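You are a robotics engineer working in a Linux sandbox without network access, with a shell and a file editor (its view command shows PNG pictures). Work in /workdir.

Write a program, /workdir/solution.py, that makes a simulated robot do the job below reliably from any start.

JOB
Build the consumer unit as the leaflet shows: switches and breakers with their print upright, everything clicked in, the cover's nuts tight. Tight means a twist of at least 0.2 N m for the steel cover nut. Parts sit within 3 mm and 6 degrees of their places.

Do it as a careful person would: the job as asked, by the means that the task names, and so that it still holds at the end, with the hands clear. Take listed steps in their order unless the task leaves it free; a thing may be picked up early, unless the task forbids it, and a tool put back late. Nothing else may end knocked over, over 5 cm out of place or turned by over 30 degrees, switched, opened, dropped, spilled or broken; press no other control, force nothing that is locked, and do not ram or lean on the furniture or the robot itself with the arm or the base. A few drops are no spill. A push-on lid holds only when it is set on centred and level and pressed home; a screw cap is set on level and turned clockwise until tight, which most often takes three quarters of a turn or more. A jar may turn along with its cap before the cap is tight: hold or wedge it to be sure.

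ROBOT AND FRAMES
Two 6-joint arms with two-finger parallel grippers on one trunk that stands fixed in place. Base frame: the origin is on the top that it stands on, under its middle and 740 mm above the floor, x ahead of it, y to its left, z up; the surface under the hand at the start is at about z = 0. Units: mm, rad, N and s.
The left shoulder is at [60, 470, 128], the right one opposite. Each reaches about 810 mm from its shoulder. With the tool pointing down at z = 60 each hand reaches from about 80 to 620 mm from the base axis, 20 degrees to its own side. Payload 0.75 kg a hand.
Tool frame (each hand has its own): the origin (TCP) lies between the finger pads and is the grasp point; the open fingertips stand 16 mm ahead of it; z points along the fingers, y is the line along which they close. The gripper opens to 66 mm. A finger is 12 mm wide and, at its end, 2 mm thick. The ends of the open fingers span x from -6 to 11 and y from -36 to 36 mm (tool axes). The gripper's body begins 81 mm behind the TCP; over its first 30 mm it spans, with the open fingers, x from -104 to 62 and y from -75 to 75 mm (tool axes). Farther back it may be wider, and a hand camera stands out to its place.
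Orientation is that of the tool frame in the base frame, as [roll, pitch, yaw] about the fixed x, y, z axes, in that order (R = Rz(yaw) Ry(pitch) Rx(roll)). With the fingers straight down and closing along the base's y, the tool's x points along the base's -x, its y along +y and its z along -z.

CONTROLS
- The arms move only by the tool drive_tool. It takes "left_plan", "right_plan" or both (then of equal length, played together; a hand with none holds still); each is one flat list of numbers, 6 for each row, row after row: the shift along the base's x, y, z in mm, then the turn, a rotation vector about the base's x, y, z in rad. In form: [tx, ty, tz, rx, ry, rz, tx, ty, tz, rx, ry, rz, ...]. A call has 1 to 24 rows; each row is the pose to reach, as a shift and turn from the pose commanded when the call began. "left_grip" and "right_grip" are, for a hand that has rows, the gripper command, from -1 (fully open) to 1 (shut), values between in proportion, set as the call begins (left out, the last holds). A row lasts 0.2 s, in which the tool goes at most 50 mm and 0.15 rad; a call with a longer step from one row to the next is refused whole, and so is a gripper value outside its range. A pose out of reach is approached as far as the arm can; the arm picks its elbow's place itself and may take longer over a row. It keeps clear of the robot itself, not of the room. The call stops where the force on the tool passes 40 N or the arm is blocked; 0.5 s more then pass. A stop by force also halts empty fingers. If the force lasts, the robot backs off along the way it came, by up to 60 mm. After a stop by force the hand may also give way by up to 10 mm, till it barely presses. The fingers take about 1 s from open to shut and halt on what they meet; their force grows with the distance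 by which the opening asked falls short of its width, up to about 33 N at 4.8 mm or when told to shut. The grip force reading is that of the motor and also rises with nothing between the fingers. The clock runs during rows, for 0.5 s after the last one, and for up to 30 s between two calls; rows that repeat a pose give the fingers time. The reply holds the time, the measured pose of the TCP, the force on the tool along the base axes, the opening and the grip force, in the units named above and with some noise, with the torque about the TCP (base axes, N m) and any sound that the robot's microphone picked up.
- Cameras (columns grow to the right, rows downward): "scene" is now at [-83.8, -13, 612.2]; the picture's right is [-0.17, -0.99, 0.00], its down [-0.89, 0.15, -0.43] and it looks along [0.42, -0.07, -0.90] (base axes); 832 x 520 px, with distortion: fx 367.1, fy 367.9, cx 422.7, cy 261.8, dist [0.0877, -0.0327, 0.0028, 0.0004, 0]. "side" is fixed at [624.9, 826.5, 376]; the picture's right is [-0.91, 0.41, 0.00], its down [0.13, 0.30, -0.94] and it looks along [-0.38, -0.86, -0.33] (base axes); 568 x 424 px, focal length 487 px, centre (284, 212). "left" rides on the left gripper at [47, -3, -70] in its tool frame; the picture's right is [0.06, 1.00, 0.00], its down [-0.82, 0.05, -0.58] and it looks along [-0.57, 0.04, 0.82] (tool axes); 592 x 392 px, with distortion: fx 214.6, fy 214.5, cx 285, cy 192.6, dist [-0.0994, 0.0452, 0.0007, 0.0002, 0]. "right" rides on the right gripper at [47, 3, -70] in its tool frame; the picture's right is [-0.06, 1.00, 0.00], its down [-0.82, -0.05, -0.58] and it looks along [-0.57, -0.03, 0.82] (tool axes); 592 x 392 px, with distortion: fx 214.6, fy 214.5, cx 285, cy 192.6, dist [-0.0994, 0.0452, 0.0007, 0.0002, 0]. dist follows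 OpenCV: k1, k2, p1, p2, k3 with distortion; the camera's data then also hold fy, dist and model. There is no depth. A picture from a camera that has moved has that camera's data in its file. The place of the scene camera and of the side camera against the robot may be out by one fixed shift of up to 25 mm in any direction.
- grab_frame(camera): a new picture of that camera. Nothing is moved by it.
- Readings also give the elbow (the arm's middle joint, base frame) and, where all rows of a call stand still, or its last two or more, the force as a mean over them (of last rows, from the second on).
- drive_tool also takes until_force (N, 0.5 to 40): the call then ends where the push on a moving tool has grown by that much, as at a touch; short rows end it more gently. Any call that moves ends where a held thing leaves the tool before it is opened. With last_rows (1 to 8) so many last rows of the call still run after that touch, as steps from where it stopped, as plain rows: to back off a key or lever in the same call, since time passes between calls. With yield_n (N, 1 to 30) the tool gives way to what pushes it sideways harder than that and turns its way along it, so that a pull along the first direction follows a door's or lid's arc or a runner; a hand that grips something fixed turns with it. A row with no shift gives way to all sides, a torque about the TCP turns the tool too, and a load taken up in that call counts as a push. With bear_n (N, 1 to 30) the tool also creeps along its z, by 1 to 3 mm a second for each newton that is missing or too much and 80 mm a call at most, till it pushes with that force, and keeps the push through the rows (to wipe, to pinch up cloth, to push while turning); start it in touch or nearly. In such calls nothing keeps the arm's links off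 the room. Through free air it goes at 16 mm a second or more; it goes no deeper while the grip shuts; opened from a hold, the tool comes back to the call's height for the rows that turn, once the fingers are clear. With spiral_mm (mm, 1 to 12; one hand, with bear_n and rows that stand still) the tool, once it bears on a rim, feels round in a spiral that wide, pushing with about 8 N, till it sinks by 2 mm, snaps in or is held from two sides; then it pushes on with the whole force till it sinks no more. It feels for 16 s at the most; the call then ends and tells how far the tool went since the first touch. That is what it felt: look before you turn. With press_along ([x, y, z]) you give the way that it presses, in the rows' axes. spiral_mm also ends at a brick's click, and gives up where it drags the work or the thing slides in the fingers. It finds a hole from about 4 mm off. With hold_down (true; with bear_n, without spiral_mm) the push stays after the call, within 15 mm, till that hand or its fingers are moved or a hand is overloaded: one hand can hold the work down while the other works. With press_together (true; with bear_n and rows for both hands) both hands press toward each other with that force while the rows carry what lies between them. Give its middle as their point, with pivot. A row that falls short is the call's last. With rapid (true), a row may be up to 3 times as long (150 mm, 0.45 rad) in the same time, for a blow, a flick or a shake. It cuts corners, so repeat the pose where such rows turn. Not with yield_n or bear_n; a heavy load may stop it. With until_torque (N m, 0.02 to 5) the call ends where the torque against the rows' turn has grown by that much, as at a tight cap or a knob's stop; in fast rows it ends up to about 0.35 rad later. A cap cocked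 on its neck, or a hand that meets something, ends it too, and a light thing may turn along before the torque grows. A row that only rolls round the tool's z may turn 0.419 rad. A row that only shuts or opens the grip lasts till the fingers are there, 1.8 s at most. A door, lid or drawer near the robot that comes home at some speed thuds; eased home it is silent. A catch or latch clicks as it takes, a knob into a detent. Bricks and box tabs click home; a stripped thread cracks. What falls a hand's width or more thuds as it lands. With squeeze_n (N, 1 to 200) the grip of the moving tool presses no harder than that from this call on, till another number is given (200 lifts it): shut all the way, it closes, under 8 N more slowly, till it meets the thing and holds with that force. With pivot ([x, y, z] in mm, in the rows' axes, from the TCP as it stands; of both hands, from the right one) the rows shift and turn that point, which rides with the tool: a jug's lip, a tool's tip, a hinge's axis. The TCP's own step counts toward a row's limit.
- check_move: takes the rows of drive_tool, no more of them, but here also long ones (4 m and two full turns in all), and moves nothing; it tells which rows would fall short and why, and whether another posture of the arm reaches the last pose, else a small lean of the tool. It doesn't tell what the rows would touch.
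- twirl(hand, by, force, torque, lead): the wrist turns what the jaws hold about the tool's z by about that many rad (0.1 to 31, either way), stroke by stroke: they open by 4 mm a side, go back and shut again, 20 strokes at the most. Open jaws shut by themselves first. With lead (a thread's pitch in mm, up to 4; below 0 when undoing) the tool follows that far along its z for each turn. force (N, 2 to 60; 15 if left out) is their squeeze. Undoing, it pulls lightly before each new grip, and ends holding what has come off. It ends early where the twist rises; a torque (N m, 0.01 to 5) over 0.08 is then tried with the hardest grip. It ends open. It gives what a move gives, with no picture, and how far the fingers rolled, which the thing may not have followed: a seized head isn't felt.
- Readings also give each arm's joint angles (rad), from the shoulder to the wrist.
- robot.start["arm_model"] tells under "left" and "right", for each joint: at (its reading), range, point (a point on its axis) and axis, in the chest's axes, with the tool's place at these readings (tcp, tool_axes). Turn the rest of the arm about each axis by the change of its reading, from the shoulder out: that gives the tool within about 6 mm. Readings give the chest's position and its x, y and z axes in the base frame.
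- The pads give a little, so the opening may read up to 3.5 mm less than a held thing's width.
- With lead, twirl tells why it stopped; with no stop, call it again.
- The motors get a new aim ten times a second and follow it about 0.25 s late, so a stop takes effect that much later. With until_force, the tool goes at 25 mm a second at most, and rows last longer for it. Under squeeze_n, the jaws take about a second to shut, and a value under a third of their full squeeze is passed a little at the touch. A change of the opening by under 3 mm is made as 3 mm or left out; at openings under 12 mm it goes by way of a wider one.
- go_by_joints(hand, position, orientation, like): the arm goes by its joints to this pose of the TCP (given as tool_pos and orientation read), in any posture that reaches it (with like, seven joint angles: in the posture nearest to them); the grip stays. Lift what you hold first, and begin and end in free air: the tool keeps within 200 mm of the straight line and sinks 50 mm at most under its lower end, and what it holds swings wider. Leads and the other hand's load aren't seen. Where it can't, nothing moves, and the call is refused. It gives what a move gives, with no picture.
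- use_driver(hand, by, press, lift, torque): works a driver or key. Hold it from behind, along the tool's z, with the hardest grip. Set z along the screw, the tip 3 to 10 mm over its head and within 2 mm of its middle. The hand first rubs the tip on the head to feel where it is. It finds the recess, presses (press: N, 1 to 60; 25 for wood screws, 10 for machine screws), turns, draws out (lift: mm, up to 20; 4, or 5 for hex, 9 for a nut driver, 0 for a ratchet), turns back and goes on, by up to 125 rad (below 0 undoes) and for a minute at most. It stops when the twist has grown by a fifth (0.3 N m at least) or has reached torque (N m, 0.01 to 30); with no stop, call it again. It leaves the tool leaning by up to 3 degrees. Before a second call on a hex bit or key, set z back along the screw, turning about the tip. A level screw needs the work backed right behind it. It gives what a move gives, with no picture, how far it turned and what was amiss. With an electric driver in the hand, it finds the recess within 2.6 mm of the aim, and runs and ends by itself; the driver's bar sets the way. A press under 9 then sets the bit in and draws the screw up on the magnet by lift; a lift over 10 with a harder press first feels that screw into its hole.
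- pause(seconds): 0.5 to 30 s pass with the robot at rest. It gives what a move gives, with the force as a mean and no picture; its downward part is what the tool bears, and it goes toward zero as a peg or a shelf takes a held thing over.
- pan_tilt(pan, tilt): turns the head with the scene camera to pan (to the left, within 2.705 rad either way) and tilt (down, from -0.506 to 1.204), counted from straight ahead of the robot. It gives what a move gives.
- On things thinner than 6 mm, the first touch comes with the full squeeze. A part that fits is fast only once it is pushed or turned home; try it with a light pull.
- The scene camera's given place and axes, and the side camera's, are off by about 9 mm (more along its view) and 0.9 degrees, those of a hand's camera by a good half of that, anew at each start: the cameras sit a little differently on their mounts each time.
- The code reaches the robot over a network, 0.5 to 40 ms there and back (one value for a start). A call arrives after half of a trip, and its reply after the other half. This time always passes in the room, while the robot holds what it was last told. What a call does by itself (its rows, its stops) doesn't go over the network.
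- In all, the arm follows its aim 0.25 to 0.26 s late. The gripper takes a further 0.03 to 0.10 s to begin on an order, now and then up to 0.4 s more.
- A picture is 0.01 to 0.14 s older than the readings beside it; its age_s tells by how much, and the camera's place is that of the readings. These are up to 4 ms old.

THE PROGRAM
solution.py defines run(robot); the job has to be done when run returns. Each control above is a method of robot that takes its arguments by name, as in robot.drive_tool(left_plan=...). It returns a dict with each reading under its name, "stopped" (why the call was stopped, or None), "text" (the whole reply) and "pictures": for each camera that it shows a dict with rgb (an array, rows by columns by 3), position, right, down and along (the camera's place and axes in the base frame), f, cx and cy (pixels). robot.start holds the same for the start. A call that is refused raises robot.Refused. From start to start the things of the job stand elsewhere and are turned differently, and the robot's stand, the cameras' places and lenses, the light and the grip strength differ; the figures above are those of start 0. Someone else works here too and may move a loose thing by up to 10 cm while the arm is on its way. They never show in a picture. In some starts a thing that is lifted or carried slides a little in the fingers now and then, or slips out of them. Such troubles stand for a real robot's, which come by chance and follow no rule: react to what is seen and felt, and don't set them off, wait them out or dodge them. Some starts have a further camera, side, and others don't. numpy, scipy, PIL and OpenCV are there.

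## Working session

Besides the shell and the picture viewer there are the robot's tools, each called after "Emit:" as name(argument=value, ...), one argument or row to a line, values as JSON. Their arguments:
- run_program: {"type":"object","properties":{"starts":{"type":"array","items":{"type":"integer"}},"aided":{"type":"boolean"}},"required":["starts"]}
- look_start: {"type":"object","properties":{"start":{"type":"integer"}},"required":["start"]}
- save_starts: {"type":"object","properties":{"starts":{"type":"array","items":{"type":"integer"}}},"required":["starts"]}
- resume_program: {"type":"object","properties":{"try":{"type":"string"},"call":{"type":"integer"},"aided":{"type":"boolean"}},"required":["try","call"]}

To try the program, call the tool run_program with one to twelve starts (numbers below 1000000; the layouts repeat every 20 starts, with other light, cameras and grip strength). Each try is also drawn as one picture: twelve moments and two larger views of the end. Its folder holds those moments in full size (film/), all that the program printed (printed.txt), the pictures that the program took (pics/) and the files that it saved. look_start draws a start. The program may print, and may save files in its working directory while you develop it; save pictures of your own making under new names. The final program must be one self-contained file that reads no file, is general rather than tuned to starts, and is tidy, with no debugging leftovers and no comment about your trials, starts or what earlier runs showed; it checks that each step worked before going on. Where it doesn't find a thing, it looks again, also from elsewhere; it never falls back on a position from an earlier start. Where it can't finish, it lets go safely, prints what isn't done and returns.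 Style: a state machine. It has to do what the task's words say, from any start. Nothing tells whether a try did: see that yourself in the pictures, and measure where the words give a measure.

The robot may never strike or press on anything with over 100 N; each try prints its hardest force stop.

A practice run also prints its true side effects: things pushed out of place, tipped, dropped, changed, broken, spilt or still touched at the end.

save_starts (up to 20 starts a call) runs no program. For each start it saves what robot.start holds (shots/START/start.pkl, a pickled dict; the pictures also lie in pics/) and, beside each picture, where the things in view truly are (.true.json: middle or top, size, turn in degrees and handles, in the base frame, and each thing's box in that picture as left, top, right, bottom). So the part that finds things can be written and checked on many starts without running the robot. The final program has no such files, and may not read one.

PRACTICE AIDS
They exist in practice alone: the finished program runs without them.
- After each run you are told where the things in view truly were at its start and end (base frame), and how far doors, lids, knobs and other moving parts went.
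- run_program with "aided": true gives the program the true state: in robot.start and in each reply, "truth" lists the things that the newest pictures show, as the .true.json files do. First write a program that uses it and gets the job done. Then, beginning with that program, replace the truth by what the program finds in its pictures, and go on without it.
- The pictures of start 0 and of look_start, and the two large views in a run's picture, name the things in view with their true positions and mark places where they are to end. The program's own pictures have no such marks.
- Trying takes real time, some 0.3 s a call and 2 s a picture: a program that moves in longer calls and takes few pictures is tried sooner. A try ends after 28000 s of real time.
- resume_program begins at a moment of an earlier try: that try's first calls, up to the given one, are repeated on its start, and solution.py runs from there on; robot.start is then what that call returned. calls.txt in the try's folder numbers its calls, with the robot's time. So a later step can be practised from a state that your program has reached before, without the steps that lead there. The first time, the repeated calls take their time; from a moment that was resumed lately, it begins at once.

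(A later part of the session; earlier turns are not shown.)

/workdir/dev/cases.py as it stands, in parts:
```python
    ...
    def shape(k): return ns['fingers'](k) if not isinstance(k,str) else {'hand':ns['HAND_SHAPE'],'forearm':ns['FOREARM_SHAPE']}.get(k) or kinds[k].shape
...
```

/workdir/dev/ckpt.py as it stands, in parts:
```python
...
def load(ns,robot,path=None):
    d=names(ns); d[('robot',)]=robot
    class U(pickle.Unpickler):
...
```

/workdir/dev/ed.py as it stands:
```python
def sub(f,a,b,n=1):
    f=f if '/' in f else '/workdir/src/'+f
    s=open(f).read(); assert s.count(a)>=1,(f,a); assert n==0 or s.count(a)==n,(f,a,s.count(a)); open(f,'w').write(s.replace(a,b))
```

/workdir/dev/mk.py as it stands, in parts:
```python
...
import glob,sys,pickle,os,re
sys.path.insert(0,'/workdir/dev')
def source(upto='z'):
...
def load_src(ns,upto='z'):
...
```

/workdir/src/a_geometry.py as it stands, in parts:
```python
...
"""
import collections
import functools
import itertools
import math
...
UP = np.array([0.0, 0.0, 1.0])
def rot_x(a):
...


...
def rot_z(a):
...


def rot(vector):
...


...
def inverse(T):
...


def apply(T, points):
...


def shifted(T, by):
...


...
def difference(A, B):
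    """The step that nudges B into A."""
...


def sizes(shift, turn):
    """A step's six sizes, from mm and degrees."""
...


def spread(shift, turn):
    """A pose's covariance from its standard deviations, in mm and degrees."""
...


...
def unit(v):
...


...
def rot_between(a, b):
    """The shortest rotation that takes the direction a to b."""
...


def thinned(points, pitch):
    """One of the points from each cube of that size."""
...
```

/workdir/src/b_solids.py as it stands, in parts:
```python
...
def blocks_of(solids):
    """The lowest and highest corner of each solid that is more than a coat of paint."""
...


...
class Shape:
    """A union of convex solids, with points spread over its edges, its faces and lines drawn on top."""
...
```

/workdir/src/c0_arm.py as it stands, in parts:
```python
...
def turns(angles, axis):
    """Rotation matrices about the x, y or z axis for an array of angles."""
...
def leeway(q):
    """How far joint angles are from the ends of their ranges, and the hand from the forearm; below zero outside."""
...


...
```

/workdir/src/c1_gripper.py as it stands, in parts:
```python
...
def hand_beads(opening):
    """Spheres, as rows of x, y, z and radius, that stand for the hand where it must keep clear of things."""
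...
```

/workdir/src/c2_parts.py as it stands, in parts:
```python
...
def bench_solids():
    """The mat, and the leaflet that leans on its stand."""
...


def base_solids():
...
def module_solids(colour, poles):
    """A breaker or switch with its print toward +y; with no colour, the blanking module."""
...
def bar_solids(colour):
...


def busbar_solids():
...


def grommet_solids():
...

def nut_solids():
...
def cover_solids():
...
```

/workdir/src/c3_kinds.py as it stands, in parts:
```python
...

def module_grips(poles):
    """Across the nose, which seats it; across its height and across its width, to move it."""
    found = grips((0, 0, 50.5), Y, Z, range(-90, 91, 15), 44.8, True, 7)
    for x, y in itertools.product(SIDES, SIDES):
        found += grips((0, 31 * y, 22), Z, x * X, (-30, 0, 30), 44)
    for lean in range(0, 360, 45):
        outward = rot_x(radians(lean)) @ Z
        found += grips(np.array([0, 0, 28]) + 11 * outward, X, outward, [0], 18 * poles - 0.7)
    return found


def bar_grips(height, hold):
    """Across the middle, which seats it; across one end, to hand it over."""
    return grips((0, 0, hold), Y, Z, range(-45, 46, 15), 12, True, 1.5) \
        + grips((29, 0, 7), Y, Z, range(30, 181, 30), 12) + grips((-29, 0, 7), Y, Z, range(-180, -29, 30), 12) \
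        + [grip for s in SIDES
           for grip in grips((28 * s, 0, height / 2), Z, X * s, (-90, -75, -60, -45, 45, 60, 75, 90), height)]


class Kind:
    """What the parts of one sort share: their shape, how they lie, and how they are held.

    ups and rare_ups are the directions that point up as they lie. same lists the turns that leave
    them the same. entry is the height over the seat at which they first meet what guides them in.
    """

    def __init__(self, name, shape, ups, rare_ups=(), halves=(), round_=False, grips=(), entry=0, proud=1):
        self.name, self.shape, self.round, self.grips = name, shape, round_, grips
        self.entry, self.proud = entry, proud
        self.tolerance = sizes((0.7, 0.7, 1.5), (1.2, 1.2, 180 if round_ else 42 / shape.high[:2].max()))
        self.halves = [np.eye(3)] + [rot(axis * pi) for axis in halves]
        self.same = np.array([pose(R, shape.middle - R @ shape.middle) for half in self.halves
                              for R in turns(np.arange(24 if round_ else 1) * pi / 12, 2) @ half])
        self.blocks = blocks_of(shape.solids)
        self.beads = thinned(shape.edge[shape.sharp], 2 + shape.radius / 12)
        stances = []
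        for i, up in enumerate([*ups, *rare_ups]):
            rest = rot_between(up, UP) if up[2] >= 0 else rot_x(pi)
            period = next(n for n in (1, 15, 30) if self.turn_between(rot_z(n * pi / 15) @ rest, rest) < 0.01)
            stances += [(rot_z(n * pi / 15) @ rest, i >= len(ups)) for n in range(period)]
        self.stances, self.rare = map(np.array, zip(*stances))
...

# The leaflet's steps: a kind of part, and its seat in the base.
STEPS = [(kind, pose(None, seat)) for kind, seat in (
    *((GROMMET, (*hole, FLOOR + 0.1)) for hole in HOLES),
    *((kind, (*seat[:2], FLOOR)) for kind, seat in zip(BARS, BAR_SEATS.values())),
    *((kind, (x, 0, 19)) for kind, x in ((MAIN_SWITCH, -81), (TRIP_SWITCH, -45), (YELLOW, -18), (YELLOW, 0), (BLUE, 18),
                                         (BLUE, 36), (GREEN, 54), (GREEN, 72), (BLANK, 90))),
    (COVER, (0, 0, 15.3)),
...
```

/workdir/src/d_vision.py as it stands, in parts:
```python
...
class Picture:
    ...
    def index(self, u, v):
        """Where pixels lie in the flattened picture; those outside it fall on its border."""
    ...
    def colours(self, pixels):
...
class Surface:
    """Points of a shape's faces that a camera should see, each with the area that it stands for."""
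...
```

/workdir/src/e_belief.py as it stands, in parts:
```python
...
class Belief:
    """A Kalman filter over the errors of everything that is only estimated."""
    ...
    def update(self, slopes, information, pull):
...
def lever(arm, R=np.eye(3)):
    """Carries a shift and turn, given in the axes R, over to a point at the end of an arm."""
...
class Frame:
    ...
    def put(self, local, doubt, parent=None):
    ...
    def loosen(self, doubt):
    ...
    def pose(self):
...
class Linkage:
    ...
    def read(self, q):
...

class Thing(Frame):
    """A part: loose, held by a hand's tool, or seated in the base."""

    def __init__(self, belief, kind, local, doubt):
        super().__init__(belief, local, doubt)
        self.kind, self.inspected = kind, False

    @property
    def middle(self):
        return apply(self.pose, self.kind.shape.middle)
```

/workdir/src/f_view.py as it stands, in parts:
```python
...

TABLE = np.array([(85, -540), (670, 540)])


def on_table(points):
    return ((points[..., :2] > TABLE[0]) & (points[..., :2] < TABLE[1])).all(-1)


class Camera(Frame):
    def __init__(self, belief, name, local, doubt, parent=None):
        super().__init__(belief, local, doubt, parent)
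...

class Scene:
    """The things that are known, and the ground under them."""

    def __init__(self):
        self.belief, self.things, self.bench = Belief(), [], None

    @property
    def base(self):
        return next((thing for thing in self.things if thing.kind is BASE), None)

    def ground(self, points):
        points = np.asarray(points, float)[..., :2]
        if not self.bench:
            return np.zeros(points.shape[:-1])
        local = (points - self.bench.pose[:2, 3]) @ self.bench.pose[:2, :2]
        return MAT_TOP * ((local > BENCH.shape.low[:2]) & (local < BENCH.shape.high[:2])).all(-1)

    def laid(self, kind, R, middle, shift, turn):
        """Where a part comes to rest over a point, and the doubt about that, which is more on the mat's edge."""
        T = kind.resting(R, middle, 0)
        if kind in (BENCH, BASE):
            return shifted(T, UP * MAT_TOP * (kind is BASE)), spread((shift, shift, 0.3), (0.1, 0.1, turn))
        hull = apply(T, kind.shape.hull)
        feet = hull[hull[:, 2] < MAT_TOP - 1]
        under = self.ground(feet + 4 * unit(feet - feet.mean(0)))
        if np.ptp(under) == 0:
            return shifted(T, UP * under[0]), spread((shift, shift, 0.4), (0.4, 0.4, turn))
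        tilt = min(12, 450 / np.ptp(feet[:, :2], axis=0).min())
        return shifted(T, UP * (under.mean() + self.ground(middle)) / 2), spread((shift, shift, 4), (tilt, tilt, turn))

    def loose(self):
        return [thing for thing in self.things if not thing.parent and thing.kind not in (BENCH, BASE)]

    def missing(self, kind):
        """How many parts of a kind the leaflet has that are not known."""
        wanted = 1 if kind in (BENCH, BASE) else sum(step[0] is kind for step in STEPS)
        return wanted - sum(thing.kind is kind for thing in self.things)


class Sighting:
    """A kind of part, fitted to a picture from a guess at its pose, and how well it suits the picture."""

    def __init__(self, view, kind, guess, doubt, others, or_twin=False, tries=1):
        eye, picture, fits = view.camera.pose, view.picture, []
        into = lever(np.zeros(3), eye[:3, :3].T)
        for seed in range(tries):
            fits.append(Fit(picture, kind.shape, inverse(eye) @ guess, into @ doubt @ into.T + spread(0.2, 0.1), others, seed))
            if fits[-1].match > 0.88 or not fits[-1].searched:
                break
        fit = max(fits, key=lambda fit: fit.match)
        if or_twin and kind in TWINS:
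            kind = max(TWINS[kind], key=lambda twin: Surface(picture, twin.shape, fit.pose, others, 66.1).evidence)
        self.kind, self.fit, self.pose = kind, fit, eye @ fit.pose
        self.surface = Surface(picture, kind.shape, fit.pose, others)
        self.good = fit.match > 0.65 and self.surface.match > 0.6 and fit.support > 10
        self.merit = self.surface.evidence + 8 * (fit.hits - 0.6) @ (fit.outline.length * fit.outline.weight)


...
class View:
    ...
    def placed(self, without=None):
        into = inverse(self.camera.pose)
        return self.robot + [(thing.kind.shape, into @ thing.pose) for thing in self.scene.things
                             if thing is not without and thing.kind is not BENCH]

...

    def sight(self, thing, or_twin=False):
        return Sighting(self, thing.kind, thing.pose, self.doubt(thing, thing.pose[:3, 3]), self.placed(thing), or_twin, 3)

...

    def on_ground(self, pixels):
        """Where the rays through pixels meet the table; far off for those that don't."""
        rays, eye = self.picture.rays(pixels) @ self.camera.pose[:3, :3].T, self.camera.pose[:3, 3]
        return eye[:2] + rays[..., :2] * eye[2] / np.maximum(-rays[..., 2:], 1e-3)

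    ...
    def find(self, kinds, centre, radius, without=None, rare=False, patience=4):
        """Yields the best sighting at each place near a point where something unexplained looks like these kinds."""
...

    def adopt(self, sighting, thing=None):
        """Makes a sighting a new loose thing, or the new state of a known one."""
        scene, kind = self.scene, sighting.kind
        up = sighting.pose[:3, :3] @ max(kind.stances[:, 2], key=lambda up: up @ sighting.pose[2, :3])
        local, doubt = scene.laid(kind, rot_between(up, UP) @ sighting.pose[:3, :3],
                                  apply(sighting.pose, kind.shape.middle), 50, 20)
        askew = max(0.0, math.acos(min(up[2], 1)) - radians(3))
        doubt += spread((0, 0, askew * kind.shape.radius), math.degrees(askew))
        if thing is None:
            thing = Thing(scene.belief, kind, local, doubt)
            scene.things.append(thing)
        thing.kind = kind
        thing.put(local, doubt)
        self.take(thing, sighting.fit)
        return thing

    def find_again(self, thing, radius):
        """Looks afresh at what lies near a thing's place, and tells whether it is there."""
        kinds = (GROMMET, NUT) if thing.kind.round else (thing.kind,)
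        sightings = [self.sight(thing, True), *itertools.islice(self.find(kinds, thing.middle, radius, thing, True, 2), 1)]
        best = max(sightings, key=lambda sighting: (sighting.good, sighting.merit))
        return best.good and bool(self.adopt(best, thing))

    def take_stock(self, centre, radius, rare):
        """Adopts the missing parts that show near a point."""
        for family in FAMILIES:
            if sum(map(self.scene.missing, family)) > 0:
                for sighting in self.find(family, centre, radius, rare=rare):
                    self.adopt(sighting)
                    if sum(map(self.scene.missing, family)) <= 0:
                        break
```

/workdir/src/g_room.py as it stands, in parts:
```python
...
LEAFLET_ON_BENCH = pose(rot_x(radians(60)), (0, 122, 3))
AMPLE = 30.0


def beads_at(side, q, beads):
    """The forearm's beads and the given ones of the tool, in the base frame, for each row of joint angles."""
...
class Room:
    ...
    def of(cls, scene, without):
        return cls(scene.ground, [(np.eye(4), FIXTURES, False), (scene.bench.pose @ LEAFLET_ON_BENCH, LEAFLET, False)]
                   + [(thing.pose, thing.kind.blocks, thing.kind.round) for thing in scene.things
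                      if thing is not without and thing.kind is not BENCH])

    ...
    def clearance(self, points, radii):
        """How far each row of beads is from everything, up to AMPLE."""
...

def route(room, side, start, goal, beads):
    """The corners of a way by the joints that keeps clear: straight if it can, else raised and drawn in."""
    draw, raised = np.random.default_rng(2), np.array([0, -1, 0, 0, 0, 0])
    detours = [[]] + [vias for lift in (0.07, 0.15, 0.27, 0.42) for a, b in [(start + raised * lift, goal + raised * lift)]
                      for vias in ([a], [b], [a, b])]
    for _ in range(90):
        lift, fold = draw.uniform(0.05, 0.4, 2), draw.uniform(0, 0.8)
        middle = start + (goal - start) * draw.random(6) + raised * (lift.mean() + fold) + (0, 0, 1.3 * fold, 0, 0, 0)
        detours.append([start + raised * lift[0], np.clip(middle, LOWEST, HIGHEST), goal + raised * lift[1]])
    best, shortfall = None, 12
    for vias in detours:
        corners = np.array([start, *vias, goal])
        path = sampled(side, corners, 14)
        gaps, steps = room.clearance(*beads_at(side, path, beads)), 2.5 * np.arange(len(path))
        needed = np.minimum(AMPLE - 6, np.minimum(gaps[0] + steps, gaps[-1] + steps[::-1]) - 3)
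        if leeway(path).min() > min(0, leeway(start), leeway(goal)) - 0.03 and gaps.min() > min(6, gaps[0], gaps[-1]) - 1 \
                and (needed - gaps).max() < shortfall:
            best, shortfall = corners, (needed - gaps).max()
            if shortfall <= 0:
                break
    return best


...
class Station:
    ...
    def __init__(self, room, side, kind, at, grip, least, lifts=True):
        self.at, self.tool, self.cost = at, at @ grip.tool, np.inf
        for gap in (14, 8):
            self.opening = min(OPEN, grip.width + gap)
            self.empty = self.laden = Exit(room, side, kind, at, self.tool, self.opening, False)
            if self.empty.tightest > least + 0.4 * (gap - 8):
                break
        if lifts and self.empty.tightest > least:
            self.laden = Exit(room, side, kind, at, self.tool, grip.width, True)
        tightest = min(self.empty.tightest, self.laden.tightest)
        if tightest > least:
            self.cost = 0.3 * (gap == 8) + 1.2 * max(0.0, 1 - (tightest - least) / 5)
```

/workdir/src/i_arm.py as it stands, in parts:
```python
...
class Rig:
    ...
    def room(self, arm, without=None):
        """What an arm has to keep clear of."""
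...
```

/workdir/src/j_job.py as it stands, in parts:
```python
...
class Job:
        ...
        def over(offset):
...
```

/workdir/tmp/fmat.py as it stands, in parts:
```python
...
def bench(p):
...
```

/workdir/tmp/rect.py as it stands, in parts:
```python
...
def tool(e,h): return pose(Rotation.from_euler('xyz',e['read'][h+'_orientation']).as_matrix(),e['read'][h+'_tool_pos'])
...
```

```bash
cd /workdir; cut -c1-220 runs/013_start1/out.txt | sed -n '1,200p' | grep -v "adopt" | head -130; grep -n "cover" runs/013_start12/out.txt | cut -c1-200 | tail -30
```

```text
== prepare  #0 t0 
   cpu 4.5
== calibrate  #4 t5 
   fingers m0.96 [-1.4 -0.4 -9.0|-0.6 -0.1 0.0]
   track #6 base m0.91 c0.96 n499 [-16.0 7.6 -3.9|-1.7 1.3 -2.4] err[ 2.9 -2.3 -0.5] tilt 0/0
   fingers m0.95 [-1.8 -1.1 1.5|-0.3 -0.6 -0.1]
   track #9 base m0.91 c0.96 n508 [-8.8 -0.5 5.7|-0.4 1.9 -1.2] err[ 2.1 -2.9 -0.5] tilt 0/0
== choose  #9 t21 
== inspect  #9 t21 cover
== plan  #11 t24 cover
   -> pick right grip z [ 0.0  0.0 -1.0] w 12 tilt 1 at [ 293.4 -402.6   79.4] tight 30.0 q [ 17.0 -14.0 135.0  -1.0  59.0 -26.0]
== pick  #11 t24 cover
   track #13 cover m0.94 c1.00 n494 [1.0 3.6 0.6|-0.0 -0.2 0.3] err[-4.9 -3.6 -0.9] tilt 0/0
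   track #16 cover m0.92 c1.00 n449 [0.4 0.0 0.2|-0.1 -0.0 0.1] err[-4.7 -3.2 -0.8] tilt 0/0
   align [-0.1 0.5 1.3|-0.2 0.2 0.3] -> [-0.1 0.5 1.3|-0.2 0.2 0.3] 0 nudges
   track #18 cover m0.87 c1.00 n405 [-0.3 -0.1 0.1|-0.0 0.0 -0.0] err[-5.0 -3.5 -0.7] tilt 0/0
   align [-0.3 -0.1 -3.5|-0.1 0.0 0.1] -> [-0.3 -0.1 -1.0|-0.3 0.5 0.1] 1 nudges
   shut 11.4
   track #22 cover m0.83 c1.00 n296 [0.0 -0.5 0.6|-0.6 -0.0 -0.1] err[-4.6 -3.2  0.4] tilt 0/0
== plan  #22 t37 cover
Setback: no way was found to move the cover
   !! #25 drive_tool  ['heard: thud']
== choose  #26 t44 
== inspect  #26 t44 nut
   track #29 base m0.92 c0.95 n456 [1.1 0.2 -0.4|-0.3 0.2 0.1] err[ 1.0 -4.6 -0.5] tilt 0/0
   track #29 earth ba m0.84 c0.95 n125 [-2.3 10.6 6.6|-7.7 1.2 -7.2] err[-2.9 -0.8 -3.7] tilt 95/90
== plan  #29 t49 nut
   -> pick right grip z [-0.3  0.0 -1.0] w 26.2 tilt 7 at [ 212.7 -123.6   24.7] tight 1.5 q [ 70.0  15.0 112.0  -9.0  53.0 159.0]
== pick  #29 t49 nut
   track #32 nut m0.96 c0.98 n51 [2.2 -10.8 0.4|-11.2 -5.5 -11.4] 
== plan  #32 t57 nut
Setback: no way was found to move the nut
== choose  #35 t64 
== inspect  #35 t64 nut
   track #38 base m0.74 c0.98 n523 [2.0 3.2 -0.1|0.7 0.1 -0.9] err[ 1.0 -4.7 -0.5] tilt 0/0
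   track #38 earth ba m0.77 c0.92 n106 [-1.7 -2.4 1.6|0.6 0.2 -1.2] err[-3.1 -0.4 -5.5] tilt 96/90
== plan  #38 t67 nut
   -> pick right grip z [ 0.0  0.0 -1.0] w 26.2 tilt 13 at [ 211.7 -122.5   25.4] tight 2.1 q [ 70.0  22.0 102.0  -7.0  68.0   4.0]
== pick  #38 t67 nut
   track #41 nut m0.95 c0.99 n45 [1.4 1.3 4.3|5.8 -0.1 -1.1] 
   track #44 nut m0.85 c0.94 n71 [-0.9 1.4 2.9|1.1 4.3 -3.0] 
   align [0.4 2.8 2.3|4.1 1.5 -3.2] -> [-0.7 0.1 -0.8|0.8 0.2 -0.0] 1 nudges
   track #47 nut m0.82 c0.92 n71 [-0.2 0.1 0.4|0.4 0.8 -1.2] 
   align [-0.2 0.8 -2.4|0.8 0.3 -1.2] -> [-0.0 1.1 0.0|-0.0 0.7 0.0] 1 nudges
   shut 24.4
   track #51 nut m0.89 c0.93 n56 [-0.1 0.3 0.4|-0.1 1.1 0.5] 
== plan  #51 t87 nut
   -> seat right grip z [ 0.0 -0.0 -1.0] w 26.2 tilt 1 at [ 407.1 -184.7   95.5] tight 12.1 q [40.0 21.0 86.0 -1.0 73.0  7.0]
== seat  #51 t87 nut
   track #53 nut m0.90 c0.97 n55 [0.0 0.1 -0.3|0.0 -0.4 -0.6] 
   track #53 base m0.92 c0.94 n375 [-0.3 -2.9 -0.5|-0.6 -0.4 0.6] err[ 2.0 -2.4 -0.5] tilt 0/0
   track #55 nut m0.88 c0.95 n55 [0.0 -0.0 0.1|-0.4 -0.4 0.4] 
   track #55 base m0.94 c0.93 n388 [-0.3 -0.2 -0.2|-0.2 -0.1 0.1] err[ 2.1 -2.3 -0.5] tilt 0/0
   align [0.0 -1.4 1.5|-0.7 -0.6 0.2] -> [-0.6 0.4 -0.1|-0.4 -0.5 1.0] 1 nudges
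   lower [-0.8 -0.4 8.3|0.3 -0.1 -0.1] read [ 0.9  0.4 15.4]
   TWIRL t167 ['fingers rolled: 2.496', 'strokes: 5'] [  3.5  -0.2 -14.2] 66.0 [1.0 0.9 1.3]
   !! #63 twirl the arm has no room for the strokes []
   TWIRL t203 ['fingers rolled: 0.052', 'strokes: 3', 'stopped: the arm has no room for the strokes'] [-2.8  0.7 -1.7] 21.8 [6.1 5.0 1.4]
   TWIRL t270 ['fingers rolled: 0.262', 'strokes: 3'] [  1.6  -0.6 -16.5] 66.0 [-0.3  0.5  2.3]
   TWIRL t341 ['fingers rolled: 1.047', 'strokes: 3'] [ -1.3   0.4 -14.4] 66.0 [ 0.2 -0.3  2.4]
   TWIRL t411 ['fingers rolled: 0.052', 'strokes: 3'] [ -8.6  11.5 -15.0] 65.5 [-3.0  0.7  0.2]
   TWIRL t477 ['fingers rolled: 0.017', 'strokes: 2'] [ 2.2  0.4 -0.3] 65.8 [-1.4 -0.5  1.1]
== release  #72 t477 nut
   !! #74 drive_tool stopped in row 5 (right hand): the held thing left the tool; the commanded pose is now the measured one []
Setback: the right arm stopped: stopped in row 5 (right hand): the held thing left the tool; the commanded pose is now the measured one
== choose  #77 t487 
== finish  #77 t487 nut
END cpu 14
4:   adopt #4 cover m0.98 c0.97 n401 [ 331.7 -318.2   39.3] err[-3.3 21.8 -2.7] tilt 6/6
73:== inspect  #51 t86 cover
74:   adopt #54 cover m0.96 c0.98 n450 [ 330.7 -342.2   41.9] err[-4.3 -2.2 -0.1] tilt 5/6
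75:== plan  #54 t94 cover
77:== pick  #54 t94 cover
78:   track #56 cover m0.96 c0.98 n469 [0.8 0.5 -0.3|-0.0 -0.1 -0.0] err[-5.2 -2.1 -0.1] tilt 5/6
79:   track #59 cover m0.95 c0.98 n479 [0.2 -0.3 -0.0|-0.0 -0.0 0.0] err[-5.2 -1.9 -0.2] tilt 6/6
81:   track #61 cover m0.92 c0.98 n455 [0.2 0.0 -0.0|0.0 -0.0 0.0] err[-5.3 -1.8 -0.1] tilt 6/6
84:   track #65 cover m0.88 c0.99 n378 [0.7 0.3 -0.2|0.3 -0.4 0.5] err[-5.3 -1.7 -0.4] tilt 5/5
85:== plan  #65 t107 cover
86:Setback: no way was found to move the cover
89:== finish  #69 t114 cover
```

View /workdir/runs/016_start1/film.png

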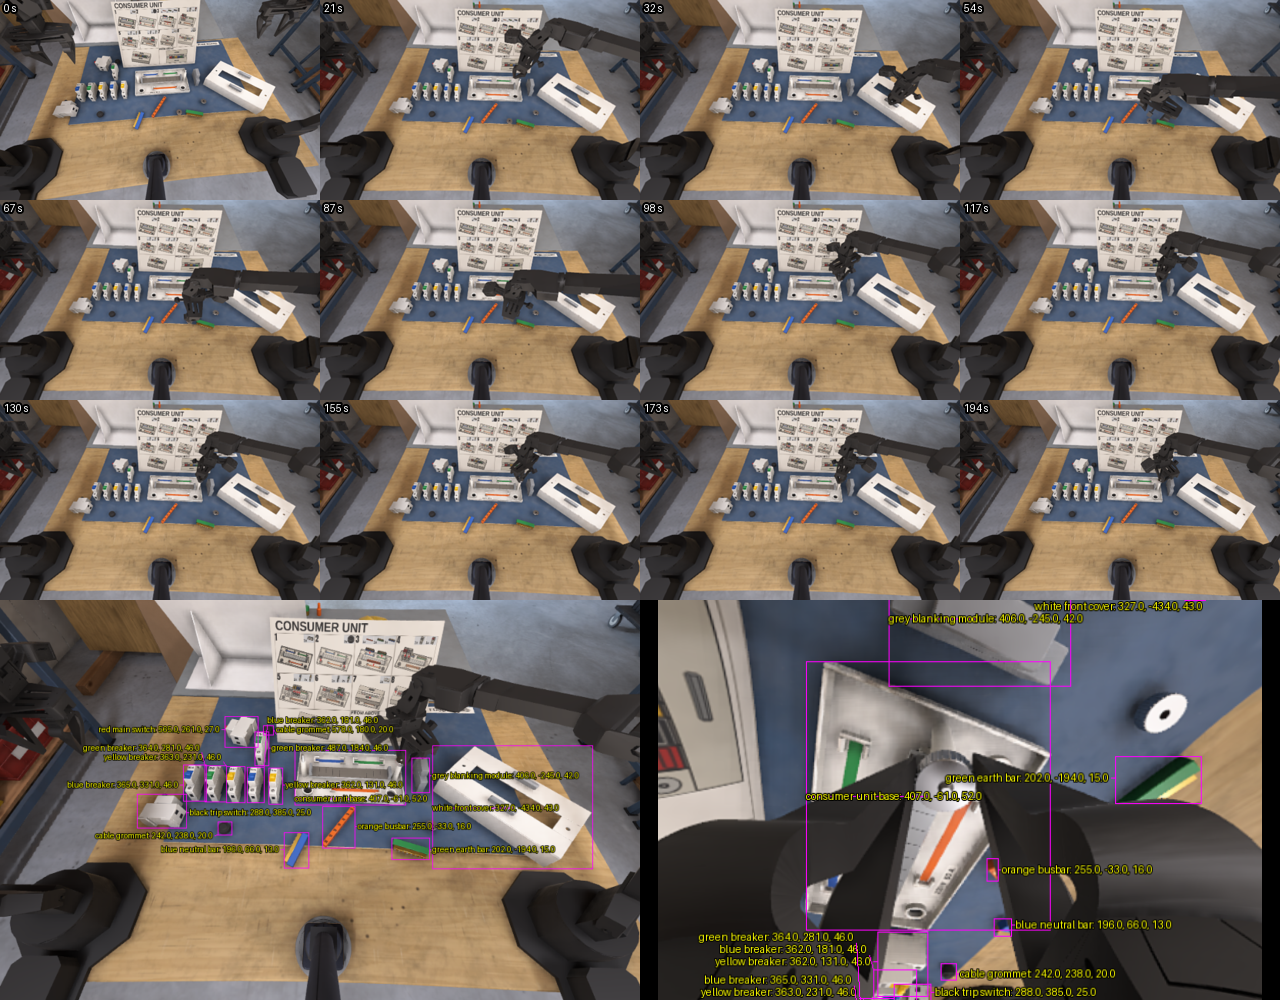

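```bash
cd /workdir; for d in runs/013_start*; do awk -v d=$d '/^== check/{k=$5" "$6} /seated/{print substr(d,9), k, $0}' $d/out.txt; done | cut -c1-200; python3 - <<'E'
import pickle
T=pickle.load(open('/workdir/tmp/truth.pkl','rb'))
for t in T[0]: print({k:t[k] for k in t if k in('name','centre','size','tilt','yaw')})
E
```

```text
_start0 grommet     seated [-0.3 0.4 -1.3|2.3 1.9 -0.4] TRUE in base [-107.9  -52.1    5.5] tilt 0 yaw 74.0 base [367.0, -35.0, 52.0] -89.0
_start12 busbar     seated [-0.2 -0.5 -1.2|-3.3 0.8 0.0] TRUE in base [ 14.7 -40.7   4.0] tilt 0 yaw -91.0 base [417.0, 63.0, 52.0] -91.0
_start17 earth bar    seated [-0.2 0.7 0.0|-0.0 -0.0 -0.0] TRUE in base [55.0 57.0  4.3] tilt 0 yaw -90.0 base [421.0, 9.0, 52.0] -90.0
_start17 grommet     seated [-0.1 -1.1 -2.0|1.6 1.8 -1.2] TRUE in base [-108.0  -52.0    5.5] tilt 0 yaw -27.0 base [421.0, 9.0, 52.0] -90.0
_start3 busbar     seated [0.1 -0.6 -1.8|0.4 1.2 0.0] TRUE in base [ 15.7 -41.7   4.0] tilt 0 yaw 89.0 base [419.0, -64.0, 52.0] -91.0
_start6 main switch    seated [0.6 0.0 -1.3|1.4 -1.0 -0.2] TRUE in base [-81.0   1.0  19.0] tilt 0 yaw -90.0 base [405.0, -58.0, 52.0] -90.0
_start6 trip switch    seated [2.6 -0.2 -1.1|0.9 1.1 0.0] TRUE in base [-42.0   0.0  19.0] tilt 0 yaw -90.0 base [405.0, -58.0, 52.0] -90.0
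_start6 yellow breaker    seated [1.0 0.0 -1.0|0.7 -0.4 0.9] TRUE in base [-18.0   1.0  19.0] tilt 0 yaw -90.0 base [405.0, -58.0, 52.0] -90.0
_start8 yellow breaker    seated [-0.9 -0.1 -0.7|0.8 1.2 0.3] TRUE in base [-18.0  -0.6  19.0] tilt 0 yaw -92.0 base [402.0, -28.0, 52.0] -92.0
_start8 yellow breaker    seated [-0.6 -0.1 0.3|0.8 1.2 -0.2] TRUE in base [ 0.0 -0.0 20.0] tilt 0 yaw -92.0 base [402.0, -28.0, 52.0] -92.0
_start8 blue breaker    seated [-0.9 -0.6 -0.0|0.7 1.3 -0.3] TRUE in base [18.0 -0.4 20.0] tilt 0 yaw -92.0 base [402.0, -28.0, 52.0] -92.0
{'name': 'black trip switch', 'centre': [531.0, 280.0, 27.0], 'yaw': 68.0, 'tilt': 90.0}
{'name': 'blue breaker', 'centre': [310.0, 354.0, 46.0], 'yaw': -89.0, 'tilt': 0.0}
{'name': 'blue breaker', 'centre': [313.0, 204.0, 46.0], 'yaw': -89.0, 'tilt': 0.0}
{'name': 'blue neutral bar', 'centre': [175.0, 149.0, 15.0], 'yaw': -49.0, 'tilt': 90.0}
{'name': 'cable grommet', 'centre': [436.0, 289.0, 20.0], 'yaw': 113.0, 'tilt': 0.0}
{'name': 'cable grommet', 'centre': [493.0, 415.0, 14.0], 'yaw': -176.0, 'tilt': 90.0}
{'name': 'consumer unit base', 'centre': [367.0, -35.0, 52.0], 'yaw': -89.0, 'tilt': 0.0}
{'name': 'green breaker', 'centre': [311.0, 304.0, 46.0], 'yaw': -89.0, 'tilt': 0.0}
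{'name': 'green breaker', 'centre': [438.0, 211.0, 46.0], 'yaw': -89.0, 'tilt': 0.0}
{'name': 'green earth bar', 'centre': [174.0, 14.0, 15.0], 'yaw': 79.0, 'tilt': 90.0}
{'name': 'grey blanking module', 'centre': [420.0, -227.0, 18.0], 'yaw': -128.0, 'tilt': 90.0}
{'name': 'orange busbar', 'centre': [154.0, -149.0, 13.0], 'yaw': -99.0, 'tilt': 20.0}
{'name': 'red main switch', 'centre': [435.0, 341.0, 46.0], 'yaw': -89.0, 'tilt': 0.0}
{'name': 'white front cover', 'centre': [353.0, -360.0, 43.0], 'yaw': 1.0, 'tilt': 0.0}
{'name': 'yellow breaker', 'centre': [312.0, 254.0, 46.0], 'yaw': -89.0, 'tilt': 0.0}
{'name': 'yellow breaker', 'centre': [314.0, 154.0, 46.0], 'yaw': -89.0, 'tilt': 0.0}
```

```bash
cd /workdir; cp -r src tmp/src_ctx10; cat > tmp/e1.py <<'E'
import sys; sys.path.insert(0,'/workdir/dev')
from ed import sub
sub('a_geometry.py','import collections\n','import collections\nimport contextlib\n')

# ---- kinds
s=open('/workdir/src/c3_kinds.py').read()
head=s[:s.index('def module_grips')]
open('/workdir/src/c3_kinds.py','w').write(head+'''def module_grips(poles):
    """Across the nose, which seats it; across its height and across its width, to move it."""
    found = grips((0, 0, 50.5), Y, Z, range(-90, 91, 15), 44.8, True, 7)
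    for x, y in itertools.product(SIDES, SIDES):
        found += grips((0, 33 * y, 22), Z, x * X, (-30, 0, 30), 44)
    for lean in range(0, 360, 45):
        outward = rot_x(radians(lean)) @ Z
        found += grips(np.array([0, 0, 28]) + 11 * outward, X, outward, [0], 18 * poles - 0.7)
    return found


def bar_grips(height, hold):
    """Across the middle, which seats it; across one end, to hand it over."""
    return grips((0, 0, hold), Y, Z, range(-45, 46, 15), 12, True, 1.5) \\
        + grips((29, 0, 7), Y, Z, range(30, 181, 30), 12) + grips((-29, 0, 7), Y, Z, range(-180, -29, 30), 12) \\
        + [grip for s in SIDES
           for grip in grips((28 * s, 0, height / 2), Z, X * s, (-90, -75, -60, -45, 45, 60, 75, 90), height)]


# How a part goes in: the heights over its seat at which it meets what guides it and at which it is surely
# inside that, how well it has to be lined up, how far along the rail it is aimed off, and whether it clicks.
Entry = collections.namedtuple('Entry', 'meets inside tolerance aside clicks', defaults=[0, True])


class Kind:
    """What the parts of one sort share: their shape, how they lie, and how they are held.

    ups and rare_ups are the directions that point up as they lie. Half turns about the axes in halves leave
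    them the same, and about those in flips nearly so. That is told from directions whose z is within telling.
    """

    def __init__(self, name, shape, ups, rare_ups=(), halves=(), flips=(), telling=(-1, 1), round_=False, grips=(),
                 entry=None):
        self.name, self.shape, self.telling, self.round, self.entry = name, shape, telling, round_, entry
        self.grips = [grip for grip in grips if self.clears(grip)]
        self.halves = [np.eye(3)] + [rot(axis * pi) for axis in halves]
        self.same = np.array([self.turned(R) for half in self.halves
                              for R in turns(np.arange(24 if round_ else 1) * pi / 12, 2) @ half])
        self.flips = [self.turned(rot(axis * pi)) for axis in flips]
        self.blocks = blocks_of(shape.solids)
        self.beads = thinned(shape.edge[shape.sharp], 2 + shape.radius / 12)
        stances = []
        for i, up in enumerate([*ups, *rare_ups]):
            rest = rot_between(up, UP) if up[2] >= 0 else rot_x(pi)
            period = next(n for n in (1, 15, 30) if self.turn_between(rot_z(n * pi / 15) @ rest, rest) < 0.01)
            stances += [(rot_z(n * pi / 15) @ rest, i >= len(ups)) for n in range(period)]
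        self.stances, self.rare = map(np.array, zip(*stances))
        self.heights = self.stances[:, 2] @ shape.middle - (self.stances[:, 2] @ shape.hull.T).min(1)

    def clears(self, grip):
        """Whether the fingers, a little open, are clear of the part."""
        beads = hand_beads(round(grip.width + 4))
        return (self.shape.distance(apply(grip.tool, beads[:, :3])) - beads[:, 3]).min() > 0

    def turned(self, R):
        return pose(R, self.shape.middle - R @ self.shape.middle)

    def turn_between(self, A, B):
        """The least turn that makes two orientations look the same."""
        if self.round:
            return min(math.acos(np.clip(A[:, 2] @ B @ half[:, 2], -1, 1)) for half in self.halves)
        return min(math.acos(np.clip((np.sum(A * (B @ half)) - 1) / 2, -1, 1)) for half in self.halves)

    def resting(self, R, middle, ground):
        """The pose with this orientation that has its middle over a point and touches the ground."""
        return pose(R, (*(middle[:2] - (R @ self.shape.middle)[:2]), ground - (self.shape.hull @ R[2]).min()))


def unit_of(solids):
    """The base with whatever has been built into it."""
    return Kind('base', Shape(solids, lines=[((x, -16, 23.9), (x, 16, 23.9)) for x in range(-81, 82, 18)]), [Z])


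def module(name, colour, poles):
    lying = [X, -X]
    return Kind(name, Shape(module_solids(colour, poles), 1.0), [Z] + lying * (poles - 1), lying * (2 - poles) + [Y, -Y],
                flips=[Z], telling=(0.5, 1), grips=module_grips(poles), entry=Entry(5, 4, sizes((1.2, 1.2, 2), 1.3), -0.5))


def terminal_bar(name, colour):
    return Kind(name, Shape(bar_solids(colour), 0.8), [Z, Y], [-Z], [Z], grips=bar_grips(25, 9),
                entry=Entry(7.3, 5.5, sizes((0.9, 0.9, 2), (2.5, 1.3, 1.1))))


BENCH, BASE = Kind('bench', Shape(bench_solids(), 3.0), [Z]), unit_of(base_solids())
COVER = Kind('cover', Shape(cover_solids(), 1.5), [Z], halves=[Z], grips=grips((0, -52, 56), Y, Z, range(-45, 46, 15), 12, True, 4),
             entry=Entry(23, 10, sizes((0.7, 0.7, 2), (1, 0.7, 0.35)), clicks=False))
GROMMET = Kind('grommet', Shape(grommet_solids(), 0.6), [Z, X], [-Z, unit(X + Z)], flips=[X], telling=(-0.6, 0.6),
               round_=True, grips=grips((0, 0, 11), Y, Z, range(0, 181, 15), 28, True, 1.5, 2.5),
               entry=Entry(6, 4.5, sizes((0.8, 0.8, 2), (2, 2, 180))))
NUT = Kind('nut', Shape(nut_solids(), 0.6), [Z], [X], [X], round_=True,
           grips=grips((0, 0, 5), Y, Z, [0], 26.2, True, tip=TIP * Z)
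           + grips((0, 0, 5.5), Y, Z, range(15, 91, 15), 26.2, False, 1.5, 2),
           entry=Entry(18.7, 14, sizes((0.7, 0.7, 2), (1.5, 1.5, 180)), clicks=False))
BUSBAR = Kind('busbar', Shape(busbar_solids(), 0.8), [Z], [Y, -Z], [Z], grips=bar_grips(14, 6),
              entry=Entry(7.3, 4.5, sizes((0.8, 0.8, 2), (2.5, 1, 0.7)), clicks=False))
EARTH_BAR, NEUTRAL_BAR = terminal_bar('earth bar', 'green'), terminal_bar('neutral bar', 'blue')
MAIN_SWITCH, TRIP_SWITCH = module('main switch', 'red', 2), module('trip switch', 'black', 2)
YELLOW, BLUE, GREEN = (module(f'{colour} breaker', colour, 1) for colour in ('yellow', 'blue', 'green'))
BLANK = Kind('blanking module', Shape(module_solids(None, 1), 1.0), [Z, X], [Y, -Z], [Z], grips=module_grips(1),
             entry=Entry(21, 4, sizes((0.9, 1.2, 2), 1.1), 1.0))
BARS = (BUSBAR, EARTH_BAR, NEUTRAL_BAR)
MODULES = (MAIN_SWITCH, TRIP_SWITCH, YELLOW, BLUE, GREEN, BLANK)
# Kinds that are searched for together, and those that differ by the colour of their levers alone.
FAMILIES = ((COVER,), MODULES, (BUSBAR,), (EARTH_BAR,), (NEUTRAL_BAR,), (GROMMET, NUT))
TWINS = {kind: twins for twins in (MODULES[:2], MODULES[2:5]) for kind in twins}

'''+s[s.index("# The leaflet's steps"):])

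sub('e_belief.py','''class Thing(Frame):
    """A part: loose, held by a hand's tool, or seated in the base."""

    def __init__(self, belief, kind, local, doubt):
        super().__init__(belief, local, doubt)
        self.kind, self.inspected = kind, False

    @property
    def middle(self):
        return apply(self.pose, self.kind.shape.middle)
''','''class Thing(Frame):
    """Something that lies loose, is held by a hand's tool or sits in the base; vantages are where it was inspected from."""

    def __init__(self, belief, kind, local, doubt):
        super().__init__(belief, local, doubt)
        self.kind, self.vantages = kind, []

    @property
    def middle(self):
        return apply(self.pose, self.kind.shape.middle)

    def untold(self, eye):
        """How far a camera at that place is from having a view that tells which way round the thing is."""
        slant = unit(eye - self.middle) @ self.pose[:3, 2]
        return abs(slant - np.clip(slant, *self.kind.telling))
''')

# ---- view
sub('f_view.py','''def on_table(points):
    return ((points[..., :2] > TABLE[0]) & (points[..., :2] < TABLE[1])).all(-1)
''','''def on_table(points):
    """Whether points lie over the table, and off the feet of the arms and of the camera's post."""
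    flat = points[..., :2]
    feet = np.min([norm(flat - foot[:2], axis=-1) for foot in (*SHOULDERS.values(), np.zeros(2))], 0)
    return ((flat > TABLE[0]) & (flat < TABLE[1])).all(-1) & (feet > 125)
''')
s=open('/workdir/src/f_view.py').read()
a,b=s.index('class Scene:'),s.index('class Sighting:')
s=s[:a]+'''class Scene:
    """The things that are known, the ground under them, and the steps that are left."""

    def __init__(self):
        self.belief, self.steps = Belief(), list(STEPS)
        self.bench, self.base, self.parts = None, None, []

    @property
    def things(self):
        return [self.base] * bool(self.base) + self.parts

    def missing(self, kind):
        """How many more parts of a kind the steps call for than are known."""
        return sum(step[0] is kind for step in self.steps) - sum(part.kind is kind for part in self.parts)

    def build_in(self, part):
        """Ticks a step off, and makes its part one with the base."""
        kind, seat = self.steps.pop(0)
        self.parts.remove(part)
        self.base.kind = unit_of(self.base.kind.shape.solids + [(apply(seat, c), paint) for c, paint in kind.shape.solids])

    def ground(self, points, margin=0):
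        points = np.asarray(points, float)[..., :2]
        if not self.bench:
            return np.zeros(points.shape[:-1])
        local = (points - self.bench.pose[:2, 3]) @ self.bench.pose[:2, :2]
        return MAT_TOP * ((local > BENCH.shape.low[:2] - margin) & (local < BENCH.shape.high[:2] + margin)).all(-1)

    def over_base(self, kind, T):
        """Whether a part at a pose reaches in over the base's rim."""
        if not kind.entry:
            return False
        local = apply(inverse(self.base.pose) @ T, kind.beads)
        return (np.abs(local[:, :2]) < BASE.shape.high[:2] - 6).all(1).any()

    def laid(self, kind, R, middle, shift, turn):
        """Where a thing comes to rest over a point, and the doubt about that, which is more on the mat's edge."""
        T = kind.resting(R, middle, 0)
        hull = apply(T, kind.shape.hull)
        feet = hull[hull[:, 2] < MAT_TOP - 1]
        under = self.ground(feet + 4 * unit(feet - feet.mean(0)))
        if np.ptp(under) == 0:
            tilt = min(0.4, 17 / kind.shape.radius)
            return shifted(T, UP * under[0]), spread((shift, shift, 0.35), (tilt, tilt, turn))
        tilt = min(12, 450 / np.ptp(feet[:, :2], axis=0).min())
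        return shifted(T, UP * (under.mean() + self.ground(middle)) / 2), spread((shift, shift, 4), (tilt, tilt, turn))

    def settle(self, part):
        """Corrects the belief by the fact that a loose part touches the ground and doesn't sink into it."""
        for _ in range(3):
            points = apply(part.pose, part.kind.beads)
            least, most = (points[:, 2] - self.ground(points, margin) for margin in (2.5, -2.5))
            gaps = least if least.min() > 0 else most
            if least.min() > 1.5 or most.min() < -1:
                self.belief.update(part.slopes(points[gaps.argmin()])[2:3], np.eye(1), -gaps.min(keepdims=True))


'''+s[b:]
s=s.replace("self.good = fit.match > 0.65 and self.surface.match > 0.6 and fit.support > 10","self.good = fit.match > (0.78 if kind is NUT else 0.7) and self.surface.match > 0.6 and fit.support > 10")
s=s.replace('''for thing in self.scene.things
                             if thing is not without and thing.kind is not BENCH]''','''for thing in self.scene.things if thing is not without]''')
a,b=s.index('    def sight(self, thing'),s.index('    def on_ground(')
s=s[:a]+'''    def sight(self, thing, slack=np.zeros((6, 6)), or_twin=False):
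        into = lever(np.zeros(3), thing.parent.pose[:3, :3]) if thing.parent else np.eye(6)
        doubt = self.doubt(thing, thing.pose[:3, 3]) + into @ slack @ into.T
        return Sighting(self, thing.kind, thing.pose, doubt, self.placed(thing), or_twin, 3)

    def take(self, thing, fit):
        """Lets a fit of a thing correct the belief."""
        eye, distance = self.camera.pose, norm(fit.pose[:3, 3])
        floor = spread(0.1 + 0.0006 * distance, 0.1 + 5 / fit.shape.radius)
        floor[:3, :3] += np.outer(fit.pose[:3, 3], fit.pose[:3, 3]) * (0.002 + 0.1 / fit.shape.radius) ** 2
        softer = np.linalg.inv(np.eye(6) + fit.information @ floor)
        pull = fit.pull + fit.information @ difference(fit.pose, inverse(eye) @ thing.pose)
        slopes = lever(np.zeros(3), eye[:3, :3].T) @ self.slopes(thing, thing.pose[:3, 3])
        self.scene.belief.update(slopes, softer @ fit.information, softer @ pull)
        if thing.kind.entry and not thing.parent and not self.scene.over_base(thing.kind, thing.pose):
            self.scene.settle(thing)

    def track(self, thing, slack=None):
        """Corrects the belief by a thing where it is expected, or shifted within a slack; tells whether it showed."""
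        sighting = self.sight(thing)
        if slack is not None and not (sighting.good and sighting.fit.match > 0.85):
            wider = self.sight(thing, slack)
            if wider.good and (not sighting.good or wider.fit.match > sighting.fit.match + 0.04):
                sighting = wider
                thing.loosen(slack)
        if sighting.good:
            self.take(thing, sighting.fit)
        return sighting.good

    def best_way_round(self, sighting, thing):
        """A sighting of a thing, or a better one with the thing turned end for end."""
        rivals = [Sighting(self, sighting.kind, sighting.pose @ flip, spread(2.5, 3), self.placed(thing), True, 2)
                  for flip in sighting.kind.flips]
        return max(sighting, *rivals, sighting, key=lambda rival: (rival.good, rival.merit))

'''+s[b:]
a=s.index('    def adopt(self')
s=s[:a]+'''    def adopt(self, sighting, thing=None):
        """Makes a sighting a new loose thing, or the new state of a known one, and returns that."""
        scene, kind = self.scene, sighting.kind
        up = sighting.pose[:3, :3] @ max(kind.stances[:, 2], key=lambda up: up @ sighting.pose[2, :3])
        local, doubt = scene.laid(kind, rot_between(up, UP) @ sighting.pose[:3, :3],
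                                  apply(sighting.pose, kind.shape.middle), 50, 20)
        askew = max(0.0, math.acos(min(up[2], 1)) - radians(3))
        doubt += spread((0, 0, askew * kind.shape.radius), math.degrees(askew))
        if scene.over_base(kind, sighting.pose):
            local, doubt = sighting.pose, spread(10, 10)
        thing = thing or Thing(scene.belief, kind, local, doubt)
        thing.kind = kind
        thing.put(local, doubt)
        self.take(thing, sighting.fit)
        return thing

    def find_again(self, thing, radius):
        """Looks afresh at what lies near a thing's place, and tells whether it is there."""
        kinds = (GROMMET, NUT) if thing.kind.round else (thing.kind,)
        sightings = [self.sight(thing, or_twin=True),
                     *itertools.islice(self.find(kinds, thing.middle, radius, thing, True, 2), 1)]
        best = self.best_way_round(max(sightings, key=lambda sighting: (sighting.good, sighting.merit)), thing)
        return best.good and bool(self.adopt(best, thing))

    def lacks(self, thing):
        """Whether a thing's place is in plain view and doesn't have its colours."""
        surface = Surface(self.picture, thing.kind.shape, inverse(self.camera.pose) @ thing.pose, self.placed(thing))
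        return surface.share > 0.5 and surface.match < 0.7

    def follow_up(self, thing):
        """Tracks a loose thing, and looks round for it if it has been moved."""
        return self.track(thing, NUDGE) or self.lacks(thing) and self.find_again(thing, 130)

    def take_stock(self, centre, radius, rare):
        """Adopts the missing parts that show near a point."""
        for family in FAMILIES:
            found = self.find(family, centre, radius, rare=rare)
            while max(map(self.scene.missing, family)) > 0 and (sighting := next(found, None)):
                self.scene.parts.append(self.adopt(sighting))
'''
s=s.replace("TABLE = np.array([(85, -540), (670, 540)])\n","TABLE = np.array([(85, -540), (670, 540)])\nNUDGE = spread((5, 5, 0), (0, 0, 3))\n")
open('/workdir/src/f_view.py','w').write(s)

# ---- room
sub('g_room.py','''for thing in scene.things
                      if thing is not without and thing.kind is not BENCH])''','''for thing in scene.things if thing is not without])''')
sub('g_room.py','AMPLE = 30.0\n','AMPLE, HIGH_ROAD = 30.0, 95.0\n')
sub('g_room.py','''        gaps, steps = room.clearance(*beads_at(side, path, beads)), 2.5 * np.arange(len(path))
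        needed = np.minimum(AMPLE - 6, np.minimum(gaps[0] + steps, gaps[-1] + steps[::-1]) - 3)
        if leeway(path).min() > min(0, leeway(start), leeway(goal)) - 0.03 and gaps.min() > min(6, gaps[0], gaps[-1]) - 1 \\
                and (needed - gaps).max() < shortfall:
            best, shortfall = corners, (needed - gaps).max()
            if shortfall <= 0:
                break
    return best
''','''        points, radii = beads_at(side, path, beads)
        gaps, heights = room.clearance(points, radii), (points[..., 2] - radii).min(1)
        short = max(lacking(gaps, AMPLE - 6, 2.5), min(6, 0.3 * lacking(heights, HIGH_ROAD, 5)))
        if leeway(path).min() > min(0, leeway(start), leeway(goal)) - 0.03 and gaps.min() > min(6, gaps[0], gaps[-1]) - 1 \\
                and short < shortfall:
            best, shortfall = corners, short
            if shortfall <= 0:
                break
    return best
''')
sub('g_room.py','''def route(room''','''def lacking(gaps, wanted, ramp):
    """The most by which the gaps along a path fall short; from its ends on, what is wanted grows by a ramp."""
    steps = ramp * np.arange(len(gaps))
    return (np.minimum(wanted, np.minimum(gaps[0] + steps, gaps[-1] + steps[::-1]) - 3) - gaps).max()


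def route(room''')
sub('g_room.py','best, shortfall = None, 12','best, shortfall = None, 22')
sub('g_room.py','self.at, self.tool, self.cost = at, at @ grip.tool, np.inf','self.at, self.tool, self.least, self.cost = at, at @ grip.tool, least, np.inf')
E
python3 tmp/e1.py; export OMP_NUM_THREADS=1 OPENBLAS_NUM_THREADS=1; python3 - <<'E'
import sys,time; sys.path.insert(0,'/workdir/dev')
import mk; ns={}; t=time.process_time(); mk.load_src(ns,'g'); print(time.process_time()-t)
globals().update(ns)
for f in FAMILIES:
    for k in f: print(k.name,len(k.grips))
print(len(module_grips(1)),len(module_grips(2)),len(bar_grips(25,9)))
for g in module_grips(1):
    if not YELLOW.clears(g): print(g.tool[:3,2].round(2),g.tool[:3,1].round(1),apply(g.tool,TIP).round(1),g.width)
for g in bar_grips(25,9):
    if not EARTH_BAR.clears(g): print('bar',g.tool[:3,2].round(2),g.tool[:3,1].round(1),apply(g.tool,TIP).round(1),g.width)
sol=list(BASE.shape.solids)
for kind,seat in STEPS:
    sol+=[(apply(seat,c),p) for c,p in kind.shape.solids]; t=time.process_time(); k=unit_of(sol); print(kind.name,len(sol),len(k.blocks),len(k.shape.edge),'%.2f'%(time.process_time()-t))
E
```

```text
2.373645232
cover 12
main switch 54
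trip switch 54
yellow breaker 58
blue breaker 58
green breaker 58
blanking module 58
busbar 70
earth bar 70
neutral bar 70
grommet 26
nut 14
66 66 70
[ 0.87 -0.5   0.  ] [-0. -0. -1.] [  0. -33.  22.] 44
[ 0.87 -0.5   0.  ] [0. 0. 1.] [  0. -33.  22.] 44
[0.87 0.5  0.  ] [-0. -0. -1.] [ 0. 33. 22.] 44
[0.87 0.5  0.  ] [0. 0. 1.] [ 0. 33. 22.] 44
[-0.87 -0.5   0.  ] [-0. -0. -1.] [  0. -33.  22.] 44
[-0.87 -0.5   0.  ] [0. 0. 1.] [  0. -33.  22.] 44
[-0.87  0.5   0.  ] [-0. -0. -1.] [ 0. 33. 22.] 44
[-0.87  0.5   0.  ] [0. 0. 1.] [ 0. 33. 22.] 44
grommet 71 65 14876 0.57
grommet 74 68 15656 0.63
busbar 82 69 16270 0.69
earth bar 92 71 17112 0.72
neutral bar 102 73 17954 0.77
main switch 116 78 20064 0.85
trip switch 130 83 22174 0.92
yellow breaker 140 88 23682 0.95
yellow breaker 150 93 25190 0.97
blue breaker 160 98 26698 0.98
blue breaker 170 103 28206 1.10
green breaker 180 108 29714 1.21
green breaker 190 113 31222 1.29
blanking module 194 117 32286 1.27
cover 206 127 39950 1.73
nut 208 129 40198 2.09
nut 210 131 40446 2.91
```

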